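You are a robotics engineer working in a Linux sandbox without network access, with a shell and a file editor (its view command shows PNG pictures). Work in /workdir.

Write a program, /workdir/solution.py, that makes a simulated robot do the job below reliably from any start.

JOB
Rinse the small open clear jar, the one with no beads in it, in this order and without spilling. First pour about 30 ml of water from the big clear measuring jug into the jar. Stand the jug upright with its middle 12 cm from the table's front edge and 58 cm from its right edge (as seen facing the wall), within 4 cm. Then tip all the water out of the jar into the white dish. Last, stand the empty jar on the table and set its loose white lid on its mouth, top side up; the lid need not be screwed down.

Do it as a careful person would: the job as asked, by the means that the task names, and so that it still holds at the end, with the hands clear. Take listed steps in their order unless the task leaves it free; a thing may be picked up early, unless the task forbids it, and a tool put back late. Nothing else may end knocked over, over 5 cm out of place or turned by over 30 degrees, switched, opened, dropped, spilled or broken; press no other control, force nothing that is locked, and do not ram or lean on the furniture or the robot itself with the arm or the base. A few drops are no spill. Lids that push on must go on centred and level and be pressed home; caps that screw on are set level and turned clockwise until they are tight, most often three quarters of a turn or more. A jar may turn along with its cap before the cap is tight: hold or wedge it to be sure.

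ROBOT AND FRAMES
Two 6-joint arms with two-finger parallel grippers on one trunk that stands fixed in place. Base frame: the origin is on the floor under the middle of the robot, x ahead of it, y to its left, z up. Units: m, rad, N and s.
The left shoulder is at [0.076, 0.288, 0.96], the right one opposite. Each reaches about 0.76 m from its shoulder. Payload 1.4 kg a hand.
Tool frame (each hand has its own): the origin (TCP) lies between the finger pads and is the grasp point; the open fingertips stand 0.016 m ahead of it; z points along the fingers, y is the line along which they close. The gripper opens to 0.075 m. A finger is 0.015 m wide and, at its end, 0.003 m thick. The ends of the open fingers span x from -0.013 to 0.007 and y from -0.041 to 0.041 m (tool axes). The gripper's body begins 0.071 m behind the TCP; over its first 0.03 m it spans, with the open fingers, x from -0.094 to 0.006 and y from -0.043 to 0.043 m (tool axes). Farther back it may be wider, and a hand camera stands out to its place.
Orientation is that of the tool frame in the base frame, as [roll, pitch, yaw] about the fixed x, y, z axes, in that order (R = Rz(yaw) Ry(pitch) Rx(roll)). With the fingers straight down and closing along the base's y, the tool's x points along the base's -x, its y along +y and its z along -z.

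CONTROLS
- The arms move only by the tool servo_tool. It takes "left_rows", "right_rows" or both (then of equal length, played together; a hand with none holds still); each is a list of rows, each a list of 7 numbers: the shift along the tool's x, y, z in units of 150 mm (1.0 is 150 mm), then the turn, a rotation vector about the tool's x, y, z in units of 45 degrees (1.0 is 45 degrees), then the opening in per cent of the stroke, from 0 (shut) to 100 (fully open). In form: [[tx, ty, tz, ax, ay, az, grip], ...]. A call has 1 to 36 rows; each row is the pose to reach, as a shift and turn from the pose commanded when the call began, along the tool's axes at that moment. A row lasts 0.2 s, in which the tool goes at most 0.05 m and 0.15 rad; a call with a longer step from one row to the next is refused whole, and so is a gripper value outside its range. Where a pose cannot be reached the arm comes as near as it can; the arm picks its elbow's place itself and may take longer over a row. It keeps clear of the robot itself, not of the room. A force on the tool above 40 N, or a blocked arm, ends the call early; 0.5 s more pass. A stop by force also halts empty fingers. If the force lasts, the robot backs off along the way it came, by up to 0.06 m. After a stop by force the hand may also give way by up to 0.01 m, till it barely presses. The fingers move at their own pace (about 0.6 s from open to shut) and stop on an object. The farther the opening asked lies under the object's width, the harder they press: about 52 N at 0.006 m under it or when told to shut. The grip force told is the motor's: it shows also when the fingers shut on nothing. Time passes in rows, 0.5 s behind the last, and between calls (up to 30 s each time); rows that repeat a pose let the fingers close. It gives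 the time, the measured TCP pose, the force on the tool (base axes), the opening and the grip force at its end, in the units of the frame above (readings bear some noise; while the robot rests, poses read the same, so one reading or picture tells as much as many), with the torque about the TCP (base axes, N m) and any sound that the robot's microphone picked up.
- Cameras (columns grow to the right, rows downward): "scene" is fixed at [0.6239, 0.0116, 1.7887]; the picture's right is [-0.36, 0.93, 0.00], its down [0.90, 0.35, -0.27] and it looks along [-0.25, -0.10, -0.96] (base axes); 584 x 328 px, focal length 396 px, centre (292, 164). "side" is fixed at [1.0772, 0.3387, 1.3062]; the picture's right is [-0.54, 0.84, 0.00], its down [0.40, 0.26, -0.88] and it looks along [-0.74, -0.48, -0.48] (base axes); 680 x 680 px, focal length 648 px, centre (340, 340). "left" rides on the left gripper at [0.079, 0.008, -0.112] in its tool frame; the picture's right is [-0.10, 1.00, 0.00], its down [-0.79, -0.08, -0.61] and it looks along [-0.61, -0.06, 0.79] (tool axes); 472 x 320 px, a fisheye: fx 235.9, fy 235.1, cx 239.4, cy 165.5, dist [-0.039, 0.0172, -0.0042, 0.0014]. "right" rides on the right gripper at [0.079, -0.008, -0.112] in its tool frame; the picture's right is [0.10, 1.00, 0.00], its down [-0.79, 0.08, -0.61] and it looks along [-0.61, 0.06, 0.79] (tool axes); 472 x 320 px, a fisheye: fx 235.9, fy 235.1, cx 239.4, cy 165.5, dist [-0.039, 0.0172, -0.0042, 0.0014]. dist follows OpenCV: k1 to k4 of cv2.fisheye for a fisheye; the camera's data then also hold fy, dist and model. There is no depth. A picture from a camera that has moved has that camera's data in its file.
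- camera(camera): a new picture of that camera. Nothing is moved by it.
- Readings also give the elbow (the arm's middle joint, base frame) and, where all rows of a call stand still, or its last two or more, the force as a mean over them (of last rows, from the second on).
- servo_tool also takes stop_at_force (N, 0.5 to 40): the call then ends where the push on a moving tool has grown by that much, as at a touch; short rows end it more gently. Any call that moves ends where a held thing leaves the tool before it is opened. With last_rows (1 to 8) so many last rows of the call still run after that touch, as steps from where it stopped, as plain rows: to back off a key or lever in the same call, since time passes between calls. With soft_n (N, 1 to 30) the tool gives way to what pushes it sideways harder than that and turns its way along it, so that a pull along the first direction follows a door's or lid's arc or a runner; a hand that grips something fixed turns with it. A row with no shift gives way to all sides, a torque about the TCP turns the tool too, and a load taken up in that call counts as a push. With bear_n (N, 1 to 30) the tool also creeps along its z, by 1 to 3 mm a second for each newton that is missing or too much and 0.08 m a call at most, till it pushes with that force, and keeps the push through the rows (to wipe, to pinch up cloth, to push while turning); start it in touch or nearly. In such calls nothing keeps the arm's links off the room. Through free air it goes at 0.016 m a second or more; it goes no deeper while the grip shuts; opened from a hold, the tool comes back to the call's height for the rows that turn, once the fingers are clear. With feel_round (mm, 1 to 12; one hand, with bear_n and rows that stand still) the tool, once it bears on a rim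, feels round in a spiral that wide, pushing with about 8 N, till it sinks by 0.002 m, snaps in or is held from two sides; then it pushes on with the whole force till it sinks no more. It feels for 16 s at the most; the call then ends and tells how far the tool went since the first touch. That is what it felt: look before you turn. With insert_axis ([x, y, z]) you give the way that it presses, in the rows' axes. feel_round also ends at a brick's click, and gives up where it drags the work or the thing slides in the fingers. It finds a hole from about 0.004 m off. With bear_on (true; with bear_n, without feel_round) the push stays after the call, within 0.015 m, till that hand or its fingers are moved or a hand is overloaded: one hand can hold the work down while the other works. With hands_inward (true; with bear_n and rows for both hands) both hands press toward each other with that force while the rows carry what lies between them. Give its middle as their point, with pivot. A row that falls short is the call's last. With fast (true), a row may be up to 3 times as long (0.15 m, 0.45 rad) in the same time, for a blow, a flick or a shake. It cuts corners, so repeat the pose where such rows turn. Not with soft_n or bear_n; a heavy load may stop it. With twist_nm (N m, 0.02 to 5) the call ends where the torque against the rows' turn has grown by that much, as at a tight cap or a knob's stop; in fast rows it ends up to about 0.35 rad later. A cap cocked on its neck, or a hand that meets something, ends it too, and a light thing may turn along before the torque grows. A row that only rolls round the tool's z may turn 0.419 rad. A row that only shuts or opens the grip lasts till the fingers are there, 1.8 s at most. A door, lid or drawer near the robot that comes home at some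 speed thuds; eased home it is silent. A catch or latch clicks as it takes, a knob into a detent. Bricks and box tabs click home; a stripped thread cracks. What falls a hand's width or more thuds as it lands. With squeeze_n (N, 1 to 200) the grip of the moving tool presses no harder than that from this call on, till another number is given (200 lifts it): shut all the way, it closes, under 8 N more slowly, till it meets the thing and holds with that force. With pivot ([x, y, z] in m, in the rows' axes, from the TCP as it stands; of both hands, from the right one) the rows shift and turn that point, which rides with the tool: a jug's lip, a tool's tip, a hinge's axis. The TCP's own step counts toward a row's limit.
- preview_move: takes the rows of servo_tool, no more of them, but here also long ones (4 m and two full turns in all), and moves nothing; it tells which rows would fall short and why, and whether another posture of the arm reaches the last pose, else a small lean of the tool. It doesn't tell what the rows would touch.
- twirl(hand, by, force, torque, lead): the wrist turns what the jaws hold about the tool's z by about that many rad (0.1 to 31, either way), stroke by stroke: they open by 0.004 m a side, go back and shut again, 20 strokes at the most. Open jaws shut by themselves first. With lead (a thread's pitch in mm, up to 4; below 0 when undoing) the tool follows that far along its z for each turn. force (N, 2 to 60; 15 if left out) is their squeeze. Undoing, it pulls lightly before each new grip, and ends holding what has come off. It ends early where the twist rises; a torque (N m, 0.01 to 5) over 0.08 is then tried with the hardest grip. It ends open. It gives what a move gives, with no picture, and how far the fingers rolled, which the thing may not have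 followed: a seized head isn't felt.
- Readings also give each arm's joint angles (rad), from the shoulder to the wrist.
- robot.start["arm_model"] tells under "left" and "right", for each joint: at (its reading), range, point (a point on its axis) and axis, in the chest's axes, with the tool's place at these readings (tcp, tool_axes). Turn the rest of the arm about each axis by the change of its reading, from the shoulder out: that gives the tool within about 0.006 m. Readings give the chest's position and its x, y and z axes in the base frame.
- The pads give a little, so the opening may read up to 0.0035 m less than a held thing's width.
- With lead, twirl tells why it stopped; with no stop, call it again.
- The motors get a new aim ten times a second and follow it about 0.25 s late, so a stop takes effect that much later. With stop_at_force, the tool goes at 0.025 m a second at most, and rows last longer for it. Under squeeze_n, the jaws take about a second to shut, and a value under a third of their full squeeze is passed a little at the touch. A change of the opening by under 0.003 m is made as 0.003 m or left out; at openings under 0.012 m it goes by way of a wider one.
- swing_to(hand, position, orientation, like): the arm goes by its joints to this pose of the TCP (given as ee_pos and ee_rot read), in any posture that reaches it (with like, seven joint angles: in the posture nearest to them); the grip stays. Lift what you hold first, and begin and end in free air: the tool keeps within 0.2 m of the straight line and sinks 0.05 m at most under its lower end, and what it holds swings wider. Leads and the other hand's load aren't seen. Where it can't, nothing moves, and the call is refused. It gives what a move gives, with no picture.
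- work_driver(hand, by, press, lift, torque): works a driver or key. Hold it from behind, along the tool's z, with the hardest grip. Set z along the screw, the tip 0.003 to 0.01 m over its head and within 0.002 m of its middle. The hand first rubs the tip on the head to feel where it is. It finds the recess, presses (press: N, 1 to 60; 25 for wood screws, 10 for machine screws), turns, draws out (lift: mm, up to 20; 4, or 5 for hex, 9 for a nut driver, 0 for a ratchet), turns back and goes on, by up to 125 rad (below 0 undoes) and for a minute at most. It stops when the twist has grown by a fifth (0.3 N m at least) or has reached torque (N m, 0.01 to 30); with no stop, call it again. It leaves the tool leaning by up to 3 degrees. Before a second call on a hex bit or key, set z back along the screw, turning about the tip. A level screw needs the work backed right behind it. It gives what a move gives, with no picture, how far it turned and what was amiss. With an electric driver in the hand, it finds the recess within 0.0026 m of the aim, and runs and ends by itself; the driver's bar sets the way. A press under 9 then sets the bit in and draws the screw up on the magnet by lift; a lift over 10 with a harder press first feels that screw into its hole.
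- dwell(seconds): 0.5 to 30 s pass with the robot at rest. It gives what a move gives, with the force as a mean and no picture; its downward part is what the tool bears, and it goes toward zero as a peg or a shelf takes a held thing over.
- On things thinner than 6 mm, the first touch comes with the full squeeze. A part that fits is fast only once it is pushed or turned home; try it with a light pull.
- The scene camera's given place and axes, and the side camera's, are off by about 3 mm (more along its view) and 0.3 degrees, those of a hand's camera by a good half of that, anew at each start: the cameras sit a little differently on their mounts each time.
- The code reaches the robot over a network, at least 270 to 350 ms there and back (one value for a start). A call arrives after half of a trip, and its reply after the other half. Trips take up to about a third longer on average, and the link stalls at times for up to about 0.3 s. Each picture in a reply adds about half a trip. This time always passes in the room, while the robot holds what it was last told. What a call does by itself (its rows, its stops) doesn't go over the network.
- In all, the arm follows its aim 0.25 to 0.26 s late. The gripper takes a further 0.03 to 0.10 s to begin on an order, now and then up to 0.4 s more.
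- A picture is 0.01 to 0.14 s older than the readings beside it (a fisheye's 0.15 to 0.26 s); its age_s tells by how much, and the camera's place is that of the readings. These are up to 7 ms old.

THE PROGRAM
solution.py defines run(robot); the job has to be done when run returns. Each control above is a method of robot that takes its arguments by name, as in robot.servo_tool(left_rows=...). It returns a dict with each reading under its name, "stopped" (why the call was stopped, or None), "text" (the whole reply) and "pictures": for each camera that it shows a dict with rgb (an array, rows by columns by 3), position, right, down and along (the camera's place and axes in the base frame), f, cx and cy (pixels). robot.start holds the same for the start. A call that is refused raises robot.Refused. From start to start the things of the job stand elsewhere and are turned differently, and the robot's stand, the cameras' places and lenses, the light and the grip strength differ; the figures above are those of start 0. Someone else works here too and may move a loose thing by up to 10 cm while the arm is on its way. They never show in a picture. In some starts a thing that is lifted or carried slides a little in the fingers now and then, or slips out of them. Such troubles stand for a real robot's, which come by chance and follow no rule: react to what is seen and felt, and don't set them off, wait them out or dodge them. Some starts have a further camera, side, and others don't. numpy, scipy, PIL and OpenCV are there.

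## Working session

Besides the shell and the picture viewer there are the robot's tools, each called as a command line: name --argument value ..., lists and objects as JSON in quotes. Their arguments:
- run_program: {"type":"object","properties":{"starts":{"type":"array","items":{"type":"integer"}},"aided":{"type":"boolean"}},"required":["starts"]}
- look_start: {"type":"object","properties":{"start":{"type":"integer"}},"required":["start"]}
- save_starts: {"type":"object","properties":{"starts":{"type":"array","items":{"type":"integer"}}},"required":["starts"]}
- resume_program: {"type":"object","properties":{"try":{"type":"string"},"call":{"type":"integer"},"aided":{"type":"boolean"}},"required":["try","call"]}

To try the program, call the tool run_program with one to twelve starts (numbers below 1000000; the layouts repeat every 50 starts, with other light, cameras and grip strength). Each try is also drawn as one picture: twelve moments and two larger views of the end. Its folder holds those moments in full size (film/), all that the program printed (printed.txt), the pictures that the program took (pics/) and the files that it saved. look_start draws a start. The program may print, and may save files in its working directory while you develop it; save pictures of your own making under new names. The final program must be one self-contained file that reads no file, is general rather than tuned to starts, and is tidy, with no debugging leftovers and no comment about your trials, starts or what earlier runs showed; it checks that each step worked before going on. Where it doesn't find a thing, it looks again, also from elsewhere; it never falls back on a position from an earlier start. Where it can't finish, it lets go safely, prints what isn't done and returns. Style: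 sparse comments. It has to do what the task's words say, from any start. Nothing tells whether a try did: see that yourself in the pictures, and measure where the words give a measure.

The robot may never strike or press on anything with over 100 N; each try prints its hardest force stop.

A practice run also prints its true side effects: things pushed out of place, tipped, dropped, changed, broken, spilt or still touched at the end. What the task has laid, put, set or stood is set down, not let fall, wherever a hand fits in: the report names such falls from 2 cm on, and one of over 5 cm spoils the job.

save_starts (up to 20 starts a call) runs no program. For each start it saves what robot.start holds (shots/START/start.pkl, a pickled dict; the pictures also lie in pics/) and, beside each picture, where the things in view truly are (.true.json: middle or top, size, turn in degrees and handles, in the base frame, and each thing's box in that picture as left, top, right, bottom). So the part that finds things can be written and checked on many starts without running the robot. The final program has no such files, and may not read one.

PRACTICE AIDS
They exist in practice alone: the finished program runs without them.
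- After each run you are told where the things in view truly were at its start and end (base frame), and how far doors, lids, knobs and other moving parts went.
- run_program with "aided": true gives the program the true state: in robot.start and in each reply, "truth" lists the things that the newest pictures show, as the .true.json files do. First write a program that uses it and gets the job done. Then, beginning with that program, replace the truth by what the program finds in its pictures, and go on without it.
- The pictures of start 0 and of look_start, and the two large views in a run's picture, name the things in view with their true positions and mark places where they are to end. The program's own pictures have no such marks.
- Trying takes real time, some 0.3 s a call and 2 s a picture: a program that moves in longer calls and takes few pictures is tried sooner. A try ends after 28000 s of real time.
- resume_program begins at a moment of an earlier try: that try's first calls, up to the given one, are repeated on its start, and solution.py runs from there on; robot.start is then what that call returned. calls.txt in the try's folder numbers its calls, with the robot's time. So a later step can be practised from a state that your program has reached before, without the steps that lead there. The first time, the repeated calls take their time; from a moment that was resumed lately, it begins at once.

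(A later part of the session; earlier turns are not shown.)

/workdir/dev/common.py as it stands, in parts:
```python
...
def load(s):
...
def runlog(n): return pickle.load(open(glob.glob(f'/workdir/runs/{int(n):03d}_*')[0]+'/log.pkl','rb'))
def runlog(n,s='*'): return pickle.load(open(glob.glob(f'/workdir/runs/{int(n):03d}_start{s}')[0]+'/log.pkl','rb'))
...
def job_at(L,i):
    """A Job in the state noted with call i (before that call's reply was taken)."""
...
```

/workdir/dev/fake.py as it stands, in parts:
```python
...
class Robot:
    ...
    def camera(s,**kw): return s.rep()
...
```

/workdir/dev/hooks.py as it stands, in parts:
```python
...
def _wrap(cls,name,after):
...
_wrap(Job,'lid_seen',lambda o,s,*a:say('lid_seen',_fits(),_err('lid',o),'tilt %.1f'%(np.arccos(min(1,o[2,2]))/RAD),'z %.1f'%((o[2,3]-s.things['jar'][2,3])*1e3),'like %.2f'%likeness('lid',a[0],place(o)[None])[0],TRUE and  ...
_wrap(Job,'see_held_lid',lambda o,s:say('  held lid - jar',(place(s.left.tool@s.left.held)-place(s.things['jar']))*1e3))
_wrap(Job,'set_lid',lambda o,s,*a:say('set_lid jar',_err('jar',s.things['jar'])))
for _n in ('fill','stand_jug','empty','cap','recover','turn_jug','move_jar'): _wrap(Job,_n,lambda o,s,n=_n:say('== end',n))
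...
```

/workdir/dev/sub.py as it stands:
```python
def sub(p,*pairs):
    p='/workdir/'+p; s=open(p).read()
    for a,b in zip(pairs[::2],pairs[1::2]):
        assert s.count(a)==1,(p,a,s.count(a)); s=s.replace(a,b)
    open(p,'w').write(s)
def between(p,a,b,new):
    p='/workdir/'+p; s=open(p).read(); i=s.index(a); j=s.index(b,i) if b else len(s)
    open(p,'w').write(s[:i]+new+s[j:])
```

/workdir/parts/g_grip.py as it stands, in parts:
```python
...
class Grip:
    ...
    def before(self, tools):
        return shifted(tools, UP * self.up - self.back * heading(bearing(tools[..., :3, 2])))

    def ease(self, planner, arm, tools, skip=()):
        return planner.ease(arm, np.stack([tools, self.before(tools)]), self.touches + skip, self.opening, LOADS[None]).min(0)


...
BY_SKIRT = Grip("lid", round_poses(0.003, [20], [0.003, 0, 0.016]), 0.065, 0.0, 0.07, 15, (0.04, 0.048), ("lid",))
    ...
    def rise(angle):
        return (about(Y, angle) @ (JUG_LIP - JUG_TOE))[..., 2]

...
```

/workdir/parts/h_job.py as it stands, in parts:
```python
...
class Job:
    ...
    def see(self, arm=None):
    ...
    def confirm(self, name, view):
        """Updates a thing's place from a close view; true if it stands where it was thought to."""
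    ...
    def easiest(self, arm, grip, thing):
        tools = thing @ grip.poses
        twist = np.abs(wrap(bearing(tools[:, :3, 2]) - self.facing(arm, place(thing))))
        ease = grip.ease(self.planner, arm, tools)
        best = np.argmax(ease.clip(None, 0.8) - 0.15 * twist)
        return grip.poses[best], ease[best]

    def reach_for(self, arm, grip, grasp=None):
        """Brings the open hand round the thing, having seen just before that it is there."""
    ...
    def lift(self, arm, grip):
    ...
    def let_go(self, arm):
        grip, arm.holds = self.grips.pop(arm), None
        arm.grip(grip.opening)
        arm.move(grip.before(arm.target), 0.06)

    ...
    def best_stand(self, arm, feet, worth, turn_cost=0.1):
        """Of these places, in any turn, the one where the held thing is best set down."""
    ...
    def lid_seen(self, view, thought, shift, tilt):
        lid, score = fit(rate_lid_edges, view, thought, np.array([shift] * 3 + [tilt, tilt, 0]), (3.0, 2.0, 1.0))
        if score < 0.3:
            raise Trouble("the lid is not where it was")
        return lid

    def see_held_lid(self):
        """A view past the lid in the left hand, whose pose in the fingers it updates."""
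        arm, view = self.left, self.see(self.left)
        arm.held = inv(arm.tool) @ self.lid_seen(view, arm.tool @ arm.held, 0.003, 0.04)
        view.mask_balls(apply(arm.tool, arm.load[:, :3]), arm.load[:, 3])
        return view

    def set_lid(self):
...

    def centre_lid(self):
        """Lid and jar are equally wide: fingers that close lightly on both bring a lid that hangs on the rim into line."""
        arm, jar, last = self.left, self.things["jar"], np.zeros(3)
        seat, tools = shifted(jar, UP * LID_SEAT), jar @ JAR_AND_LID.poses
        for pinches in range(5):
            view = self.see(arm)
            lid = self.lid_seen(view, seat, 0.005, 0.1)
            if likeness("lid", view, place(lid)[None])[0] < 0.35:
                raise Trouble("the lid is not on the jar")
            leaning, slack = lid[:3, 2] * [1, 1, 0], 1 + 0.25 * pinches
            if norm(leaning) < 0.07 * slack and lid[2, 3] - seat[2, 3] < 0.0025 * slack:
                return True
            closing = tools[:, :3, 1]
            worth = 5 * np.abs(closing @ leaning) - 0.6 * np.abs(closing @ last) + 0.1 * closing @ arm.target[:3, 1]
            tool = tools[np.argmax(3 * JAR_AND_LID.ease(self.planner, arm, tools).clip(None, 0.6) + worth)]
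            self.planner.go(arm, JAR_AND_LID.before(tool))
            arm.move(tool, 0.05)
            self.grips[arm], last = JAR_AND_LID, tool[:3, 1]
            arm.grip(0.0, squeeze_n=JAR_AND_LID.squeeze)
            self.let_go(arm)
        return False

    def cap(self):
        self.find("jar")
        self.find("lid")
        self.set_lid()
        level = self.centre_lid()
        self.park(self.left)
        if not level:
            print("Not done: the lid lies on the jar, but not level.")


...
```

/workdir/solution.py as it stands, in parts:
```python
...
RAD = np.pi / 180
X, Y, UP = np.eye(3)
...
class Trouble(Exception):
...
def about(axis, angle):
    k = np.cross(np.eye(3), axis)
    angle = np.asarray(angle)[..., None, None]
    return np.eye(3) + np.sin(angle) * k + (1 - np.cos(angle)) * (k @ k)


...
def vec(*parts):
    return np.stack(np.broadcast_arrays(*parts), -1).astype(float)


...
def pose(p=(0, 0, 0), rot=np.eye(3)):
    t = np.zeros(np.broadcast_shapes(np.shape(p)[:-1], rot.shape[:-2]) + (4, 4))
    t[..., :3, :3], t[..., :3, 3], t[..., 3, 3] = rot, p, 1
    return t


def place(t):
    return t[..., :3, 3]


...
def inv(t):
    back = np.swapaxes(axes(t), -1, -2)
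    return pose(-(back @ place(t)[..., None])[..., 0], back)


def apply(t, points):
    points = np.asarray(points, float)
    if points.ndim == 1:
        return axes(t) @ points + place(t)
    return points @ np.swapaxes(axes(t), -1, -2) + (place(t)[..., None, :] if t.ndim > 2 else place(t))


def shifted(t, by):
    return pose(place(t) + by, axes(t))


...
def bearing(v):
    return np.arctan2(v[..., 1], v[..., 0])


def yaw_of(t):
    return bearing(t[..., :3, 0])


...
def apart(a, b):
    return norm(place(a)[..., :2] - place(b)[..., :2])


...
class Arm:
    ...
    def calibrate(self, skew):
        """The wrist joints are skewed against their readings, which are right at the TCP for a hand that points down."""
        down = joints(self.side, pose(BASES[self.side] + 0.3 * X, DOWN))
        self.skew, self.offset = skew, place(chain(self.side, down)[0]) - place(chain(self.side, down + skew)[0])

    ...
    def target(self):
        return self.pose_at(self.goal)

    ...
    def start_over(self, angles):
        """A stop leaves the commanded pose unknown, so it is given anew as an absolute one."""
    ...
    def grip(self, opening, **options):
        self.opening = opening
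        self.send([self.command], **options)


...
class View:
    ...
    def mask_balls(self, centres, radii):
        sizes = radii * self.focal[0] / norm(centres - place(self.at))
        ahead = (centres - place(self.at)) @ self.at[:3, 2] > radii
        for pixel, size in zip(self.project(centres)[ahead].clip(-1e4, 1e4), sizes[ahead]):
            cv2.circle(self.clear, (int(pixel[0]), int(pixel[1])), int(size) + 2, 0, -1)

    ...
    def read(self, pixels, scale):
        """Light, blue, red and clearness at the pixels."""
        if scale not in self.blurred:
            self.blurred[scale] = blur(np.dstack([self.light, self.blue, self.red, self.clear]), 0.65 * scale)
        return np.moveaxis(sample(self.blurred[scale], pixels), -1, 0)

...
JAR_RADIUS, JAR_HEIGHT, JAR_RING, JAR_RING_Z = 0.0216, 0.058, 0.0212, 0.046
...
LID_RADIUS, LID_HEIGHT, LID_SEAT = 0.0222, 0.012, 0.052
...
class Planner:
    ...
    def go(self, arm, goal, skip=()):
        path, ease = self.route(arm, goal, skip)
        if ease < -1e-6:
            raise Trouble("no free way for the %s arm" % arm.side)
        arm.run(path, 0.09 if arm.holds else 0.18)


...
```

View /workdir/dev/m.png

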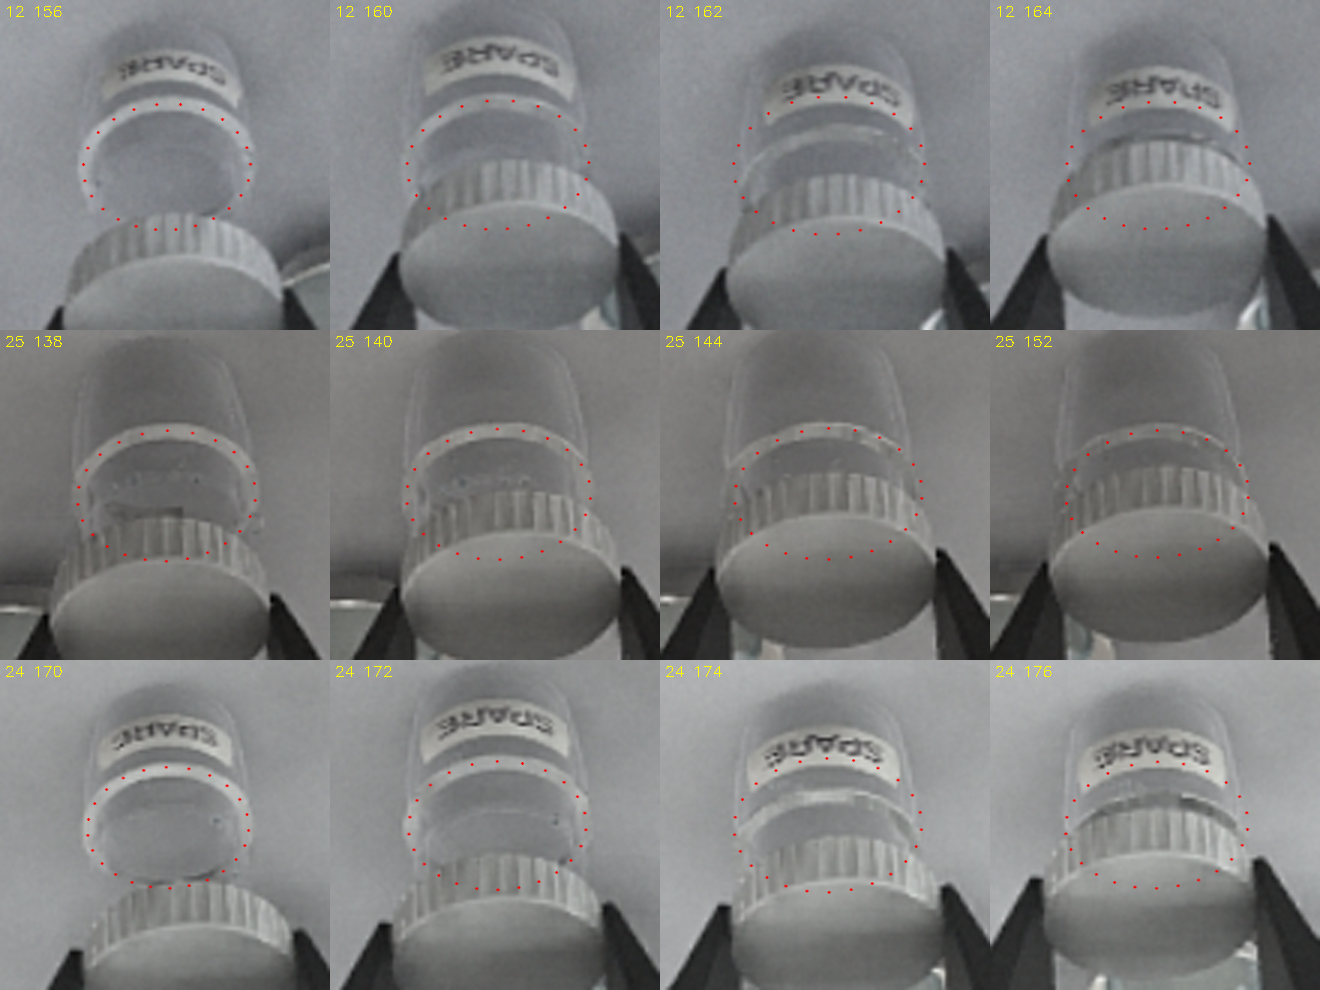

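```bash
cd /workdir; cat > /tmp/e.py <<'P'
exec(open('dev/sub.py').read())
between('parts/h_job.py','    def see_held_lid(self):','    def centre_lid(self):','''    def take_lid(self):
        arm = self.left
        self.reach_for(arm, BY_SKIRT)
        self.things["lid"] = self.lid_seen(self.see(arm), self.things["lid"], 0.004, 0.005)
        self.lift(arm, BY_SKIRT)

    def hover_lid(self):
        """Brings the lid over the jar, and measures both in one picture."""
        arm = self.left
        above = self.best_stand(arm, place(self.things["jar"])[None] + UP * (JAR_HEIGHT + 0.02), np.zeros(1), 0.3)
        self.planner.go(arm, above @ inv(arm.held))
        view = self.see(arm)
        arm.held = inv(arm.tool) @ self.lid_seen(view, arm.tool @ arm.held, 0.003, 0.04)
        view.mask_balls(apply(arm.tool, arm.load[:, :3]), arm.load[:, 3])
        self.confirm("jar", view)
        return apart(self.things["jar"], arm.tool @ arm.held) < 0.008

    def hook_lid(self):
        """Tilted, the lid's low edge is laid against the jar's neck, which centres it; then it is let down level."""
        arm = self.left
        mouth = pose(place(self.things["jar"]) + UP * JAR_HEIGHT, about(UP, bearing(arm.target[:3, 2])))
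        turned = pose(rot=about(UP, yaw_of(arm.target @ arm.held) - yaw_of(mouth)))
        ways = np.array([mouth @ hooking(side) @ turned @ inv(arm.held) for side in (1, -1)])
        for tool in ways[np.argmax(self.planner.ease(arm, ways, ("jar",)).min(1).clip(None, 0.5))]:
            arm.move(tool, 0.02, place(arm.held), learn=0)
        # Opened only a little at first, the fingers keep the lid from sliding off while it settles.
        arm.holds = None
        arm.grip(arm.width + 0.005)
        self.let_go(arm)

''')
sub('parts/h_job.py','''        self.set_lid()
''','''        self.take_lid()
        if not any(self.hover_lid() for _ in range(4)):
            raise Trouble("the jar does not stay in place")
        self.hook_lid()
''')
open('parts/g_grip.py','a').write('''

def hooking(side):
    """Poses of the lid over the jar's mouth; its edge on one side goes down first."""
    along, height, tilt = np.array([[-0.006, 0.004, 16], [-0.006, -0.005, 16], [0.003, -0.005, 16], [0.002, -0.0065, 0]]).T
    return pose(vec(side * (along - LID_RADIUS), 0, height), about(Y, -side * tilt * RAD)) @ pose(side * LID_RADIUS * X)
''')
sub('dev/hooks.py',"_wrap(Job,'see_held_lid'","_wrap(Job,'hover_lid'","_wrap(Job,'set_lid'","_wrap(Job,'hook_lid'")
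P
python3 /tmp/e.py; cat > dev/res.py <<'P'
# res.py RUN START CALL file  : solution.py that restores the job at camera call CALL and runs test(job, robot) from file
exec(open('dev/common.py').read())
import zlib,base64,subprocess
run_,s,i=map(int,sys.argv[1:4]); L=runlog(run_,s); assert L[i][0]=='camera'
J=job_at(L,i); nt=L[i][3]
st=dict(arms=nt['arms'],things=L[i+1][3]['things'],level=nt['level'],shift=nt.get('shift',np.zeros(3)),front=J.table.front,right=J.table.right,clut=np.float16(J.table.to_clutter),truth0=L[0][2].get('truth'))
subprocess.run(['dev/mk.sh','hooks'])
open('solution.py','a').write('''
import zlib,base64
_ST=_pk.loads(zlib.decompress(base64.b64decode(%r)))
%s
def _run(robot):
    job=Job(robot); job.things.update(_ST['things']); job.level=_ST['level']; job.scene_shift=_ST['shift']; t=job.table; t.front,t.right,t.to_clutter=_ST['front'],_ST['right'],np.float32(_ST['clut'])
    for A in job.arms:
        a=_ST['arms'][A.side]; A.calibrate(a['skew']); A.holds,A.held,A.weight,A.held_width=a['holds'],a['held'],a['weight'],A.width
        A.opening=0 if A.holds else A.width; A.start_over(robot.start[A.side+'_joint angles']); A.bias=a['bias']
    job.overview=job.see()
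    try: test(job,robot)
    except Trouble as e: print('trouble',e)
_run2=run
def run(robot):
    if 'truth' in robot.start: robot.start['truth']=_ST['truth0']+robot.start['truth']
    _run2(robot)
'''%(base64.b64encode(zlib.compress(pickle.dumps(st))),open(sys.argv[4]).read()))
P
cat > /tmp/lidtest.py <<'P'
def state(job,robot):
    robot.camera(camera='left'); return '%s t%d/%d'%(((place(TRUE['lid'])-place(TRUE['jar']))@about(UP,bearing(job.left.target[:3,2]))*1e3).round(),TRUE['lid_tilt'],TRUE['jar_tilt'])
def test(job,robot):
    arm=job.left; job.grips[arm]=BY_SKIRT
    for err in ERRS:
        for _ in range(3):
            if job.hover_lid(): break
        j0=place(TRUE['jar']); R=about(UP,bearing(arm.target[:3,2]))
        e0=((place(job.things['jar'])-place(arm.tool@arm.held))-(place(TRUE['jar'])-place(TRUE['lid'])))@R*1e3
        job.things['jar']=shifted(job.things['jar'],R@np.array(err)*1e-3); out=[]; mv=arm.move
        def move(*a,**k):
            mv(*a,**k)
            if arm.holds: out.append(state(job,robot))
        arm.move=move; job.hook_lid(); del arm.move
        print(err,'est',e0,*out,'END',state(job,robot),'jar moved',(place(TRUE['jar'])-j0)@R*1e3)
        if not job.centre_lid(): return
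        job.confirm('jar',job.see(arm)); job.things['lid']=shifted(job.things['jar'],UP*LID_SEAT); arm.opening=BY_SKIRT.opening
        job.things['lid']=job.lid_seen(job.see(arm),job.things['lid'],.004,.005)
        tool=job.things['lid']@job.easiest(arm,BY_SKIRT,job.things['lid'])[0]; job.planner.go(arm,BY_SKIRT.before(tool)); job.grips[arm]=BY_SKIRT
        arm.move(tool,.05); job.things['lid']=job.lid_seen(job.see(arm),job.things['lid'],.004,.005); job.lift(arm,BY_SKIRT); arm.rise(0.015)
P
(echo "ERRS=[(0,0,0),(3,0,0),(-3,0,0),(0,3,0),(0,0,3),(0,0,-3)]"; cat /tmp/lidtest.py) > /tmp/x.py; python3 dev/res.py 31 12 156 /tmp/x.py
```

```text
1602 lines
```

resume_program --try "031_start12" --call 156 --aided true

```text
start 12: the program ran to its end; ended at 406 s after 33 calls; force stops 0; side effects: none; picture: runs/032_start12/film.png
truly, at the start (base frame, m): water jug middle [0.49, -0.288, 0.832], turned 82.0 degrees; spare bead jar middle [0.445, -0.008, 0.789], turned 129.0 degrees; work table top [0.75, 0.0, 0.76], turned -90.0 degrees; sorting dish middle [0.547, 0.191, 0.772], turned -22.0 degrees; jar lid middle [0.45, 0.1, 0.766], turned -90.0 degrees; sorting dish middle [0.68, 0.33, 0.772], turned -90.0 degrees; ear hook middle [0.692, 0.155, 0.761], turned -35.0 degrees; kitchen scale tare button middle [0.624, 0.565, 0.779], slid to -0.0 (shut 0.0, open 0.002); sponge middle [0.68, -0.53, 0.776]; ear hook middle [0.733, 0.137, 0.761], turned -151.0 degrees; ear hook middle [0.737, 0.141, 0.761], turned -1.0 degrees; ear hook middle [0.705, 0.076, 0.761], turned -29.0 degrees; sorting dish middle [0.76, 0.42, 0.772], turned -90.0 degrees; bead link middle [0.722, 0.063, 0.763], turned 66.0 degrees; ear hook middle [0.721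, 0.05, 0.761], turned -5.0 degrees; ear hook middle [0.72, 0.045, 0.761], turned -92.0 degrees
truly, at the end (base frame, m): water jug middle [0.475, -0.156, 0.832], turned -112.0 degrees; spare bead jar middle [0.43, 0.187, 0.789], turned -129.0 degrees; work table top [0.75, 0.0, 0.76], turned -90.0 degrees; sorting dish middle [0.547, 0.191, 0.772], turned -22.0 degrees; jar lid middle [0.43, 0.187, 0.818], turned -87.0 degrees; ear hook middle [0.692, 0.155, 0.761], turned -35.0 degrees; sorting dish middle [0.68, 0.33, 0.772], turned -90.0 degrees; ear hook middle [0.705, 0.076, 0.761], turned -29.0 degrees; ear hook middle [0.733, 0.137, 0.761], turned -151.0 degrees; ear hook middle [0.737, 0.141, 0.761], turned -1.0 degrees; bead link middle [0.722, 0.063, 0.763], turned 66.0 degrees; ear hook middle [0.721, 0.05, 0.761], turned -5.0 degrees; ear hook middle [0.72, 0.045, 0.761], turned -92.0 degrees; ear hook middle [0.721, 0.02, 0.761], turned 9.0 degrees; ear hook middle [0.72, 0.019, 0.761], turned -166.0 degrees; round-nose pliers handle middle [0.632, -0.105, 0.766], turned to -0.0 degrees (shut 0.0, open 15.0)
truly, parts that move: kitchen scale tare button slides from 0 (shut) to 2 (open) mm: -0 at the start, -0 to -0 on the way, -0 at the end; round-nose pliers handle turns from 0 (shut) to 15 (open) degrees: -0 at the start, -0 to -0 on the way, -0 at the end
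(0, 0, 0) est [-0.3  0.2  0.4] [-10.   2.  65.] t16/0 [-9.  2. 57.] t16/0 [-9.  1. 57.] t16/0 [-3. -1. 57.] t2/3 END [ 0.  0. 52.] t0/0 jar moved [9.8 1.  0. ]
trouble the jar is not where it was
```

```bash
cd /workdir; sed -i 's/\[\[-0.006, 0.004, 16\], \[-0.006, -0.005, 16\], \[0.003, -0.005, 16\], \[0.002, -0.0065, 0\]\]/[[-0.005, 0.004, 20], [-0.005, -0.003, 20], [0.003, -0.003, 20], [0.002, -0.005, 0]]/' parts/g_grip.py; sed -i "s/job.confirm('jar',job.see(arm)); job.things\['lid'\]=shifted/job.things['lid']=shifted/; s/        tool=job.things\['lid'\]@job.easiest/        job.things['jar']=shifted(pose(place(job.things['lid'])),-UP*LID_SEAT)\n&/" /tmp/lidtest.py; (echo "ERRS=[(0,0,0),(3,0,0),(-3,0,0),(0,3,0),(0,0,3),(0,0,-3)]"; cat /tmp/lidtest.py) > /tmp/x.py; python3 dev/res.py 31 12 156 /tmp/x.py
```

```text
1602 lines
```

resume_program --try "031_start12" --call 156 --aided true

```text
start 12: the program ran to its end; ended at 390 s after 29 calls; force stops 0; side effects: jar spare/cap is still touched; picture: runs/033_start12/film.png
truly, at the start (base frame, m): water jug middle [0.49, -0.288, 0.832], turned 82.0 degrees; spare bead jar middle [0.445, -0.008, 0.789], turned 129.0 degrees; work table top [0.75, 0.0, 0.76], turned -90.0 degrees; sorting dish middle [0.547, 0.191, 0.772], turned -22.0 degrees; jar lid middle [0.45, 0.1, 0.766], turned -90.0 degrees; sorting dish middle [0.68, 0.33, 0.772], turned -90.0 degrees; ear hook middle [0.692, 0.155, 0.761], turned -35.0 degrees; kitchen scale tare button middle [0.624, 0.565, 0.779], slid to -0.0 (shut 0.0, open 0.002); sponge middle [0.68, -0.53, 0.776]; ear hook middle [0.733, 0.137, 0.761], turned -151.0 degrees; ear hook middle [0.737, 0.141, 0.761], turned -1.0 degrees; ear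 hook middle [0.705, 0.076, 0.761], turned -29.0 degrees; sorting dish middle [0.76, 0.42, 0.772], turned -90.0 degrees; bead link middle [0.722, 0.063, 0.763], turned 66.0 degrees; ear hook middle [0.721, 0.05, 0.761], turned -5.0 degrees; ear hook middle [0.72, 0.045, 0.761], turned -92.0 degrees
truly, at the end (base frame, m): water jug middle [0.475, -0.156, 0.832], turned -112.0 degrees; spare bead jar middle [0.424, 0.188, 0.817], turned -131.0 degrees; work table top [0.75, 0.0, 0.76], turned -90.0 degrees; sorting dish middle [0.547, 0.191, 0.772], turned -22.0 degrees; jar lid middle [0.424, 0.188, 0.846], turned -89.0 degrees; ear hook middle [0.692, 0.155, 0.761], turned -35.0 degrees; sorting dish middle [0.68, 0.33, 0.772], turned -90.0 degrees; ear hook middle [0.705, 0.076, 0.761], turned -29.0 degrees; ear hook middle [0.733, 0.137, 0.761], turned -151.0 degrees; ear hook middle [0.737, 0.141, 0.761], turned -1.0 degrees; bead link middle [0.722, 0.063, 0.763], turned 66.0 degrees; ear hook middle [0.721, 0.05, 0.761], turned -5.0 degrees; ear hook middle [0.72, 0.045, 0.761], turned -92.0 degrees; ear hook middle [0.721, 0.02, 0.761], turned 9.0 degrees; ear hook middle [0.72, 0.019, 0.761], turned -166.0 degrees; round-nose pliers handle middle [0.632, -0.105, 0.766], turned to -0.0 degrees (shut 0.0, open 15.0)
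truly, parts that move: kitchen scale tare button slides from 0 (shut) to 2 (open) mm: -0 at the start, -0 to -0 on the way, -0 at the end; round-nose pliers handle turns from 0 (shut) to 15 (open) degrees: -0 at the start, -0 to -0 on the way, -0 at the end
(0, 0, 0) est [-0.6 -0.4  1.6] [-10.   2.  69.] t20/0 [-10.   2.  61.] t20/0 [-3.  1. 60.] t20/0 [-1.  1. 53.] t1/0 END [ 0.  0. 52.] t0/0 jar moved [0. 0. 0.]
trouble the jar is not where it was
```

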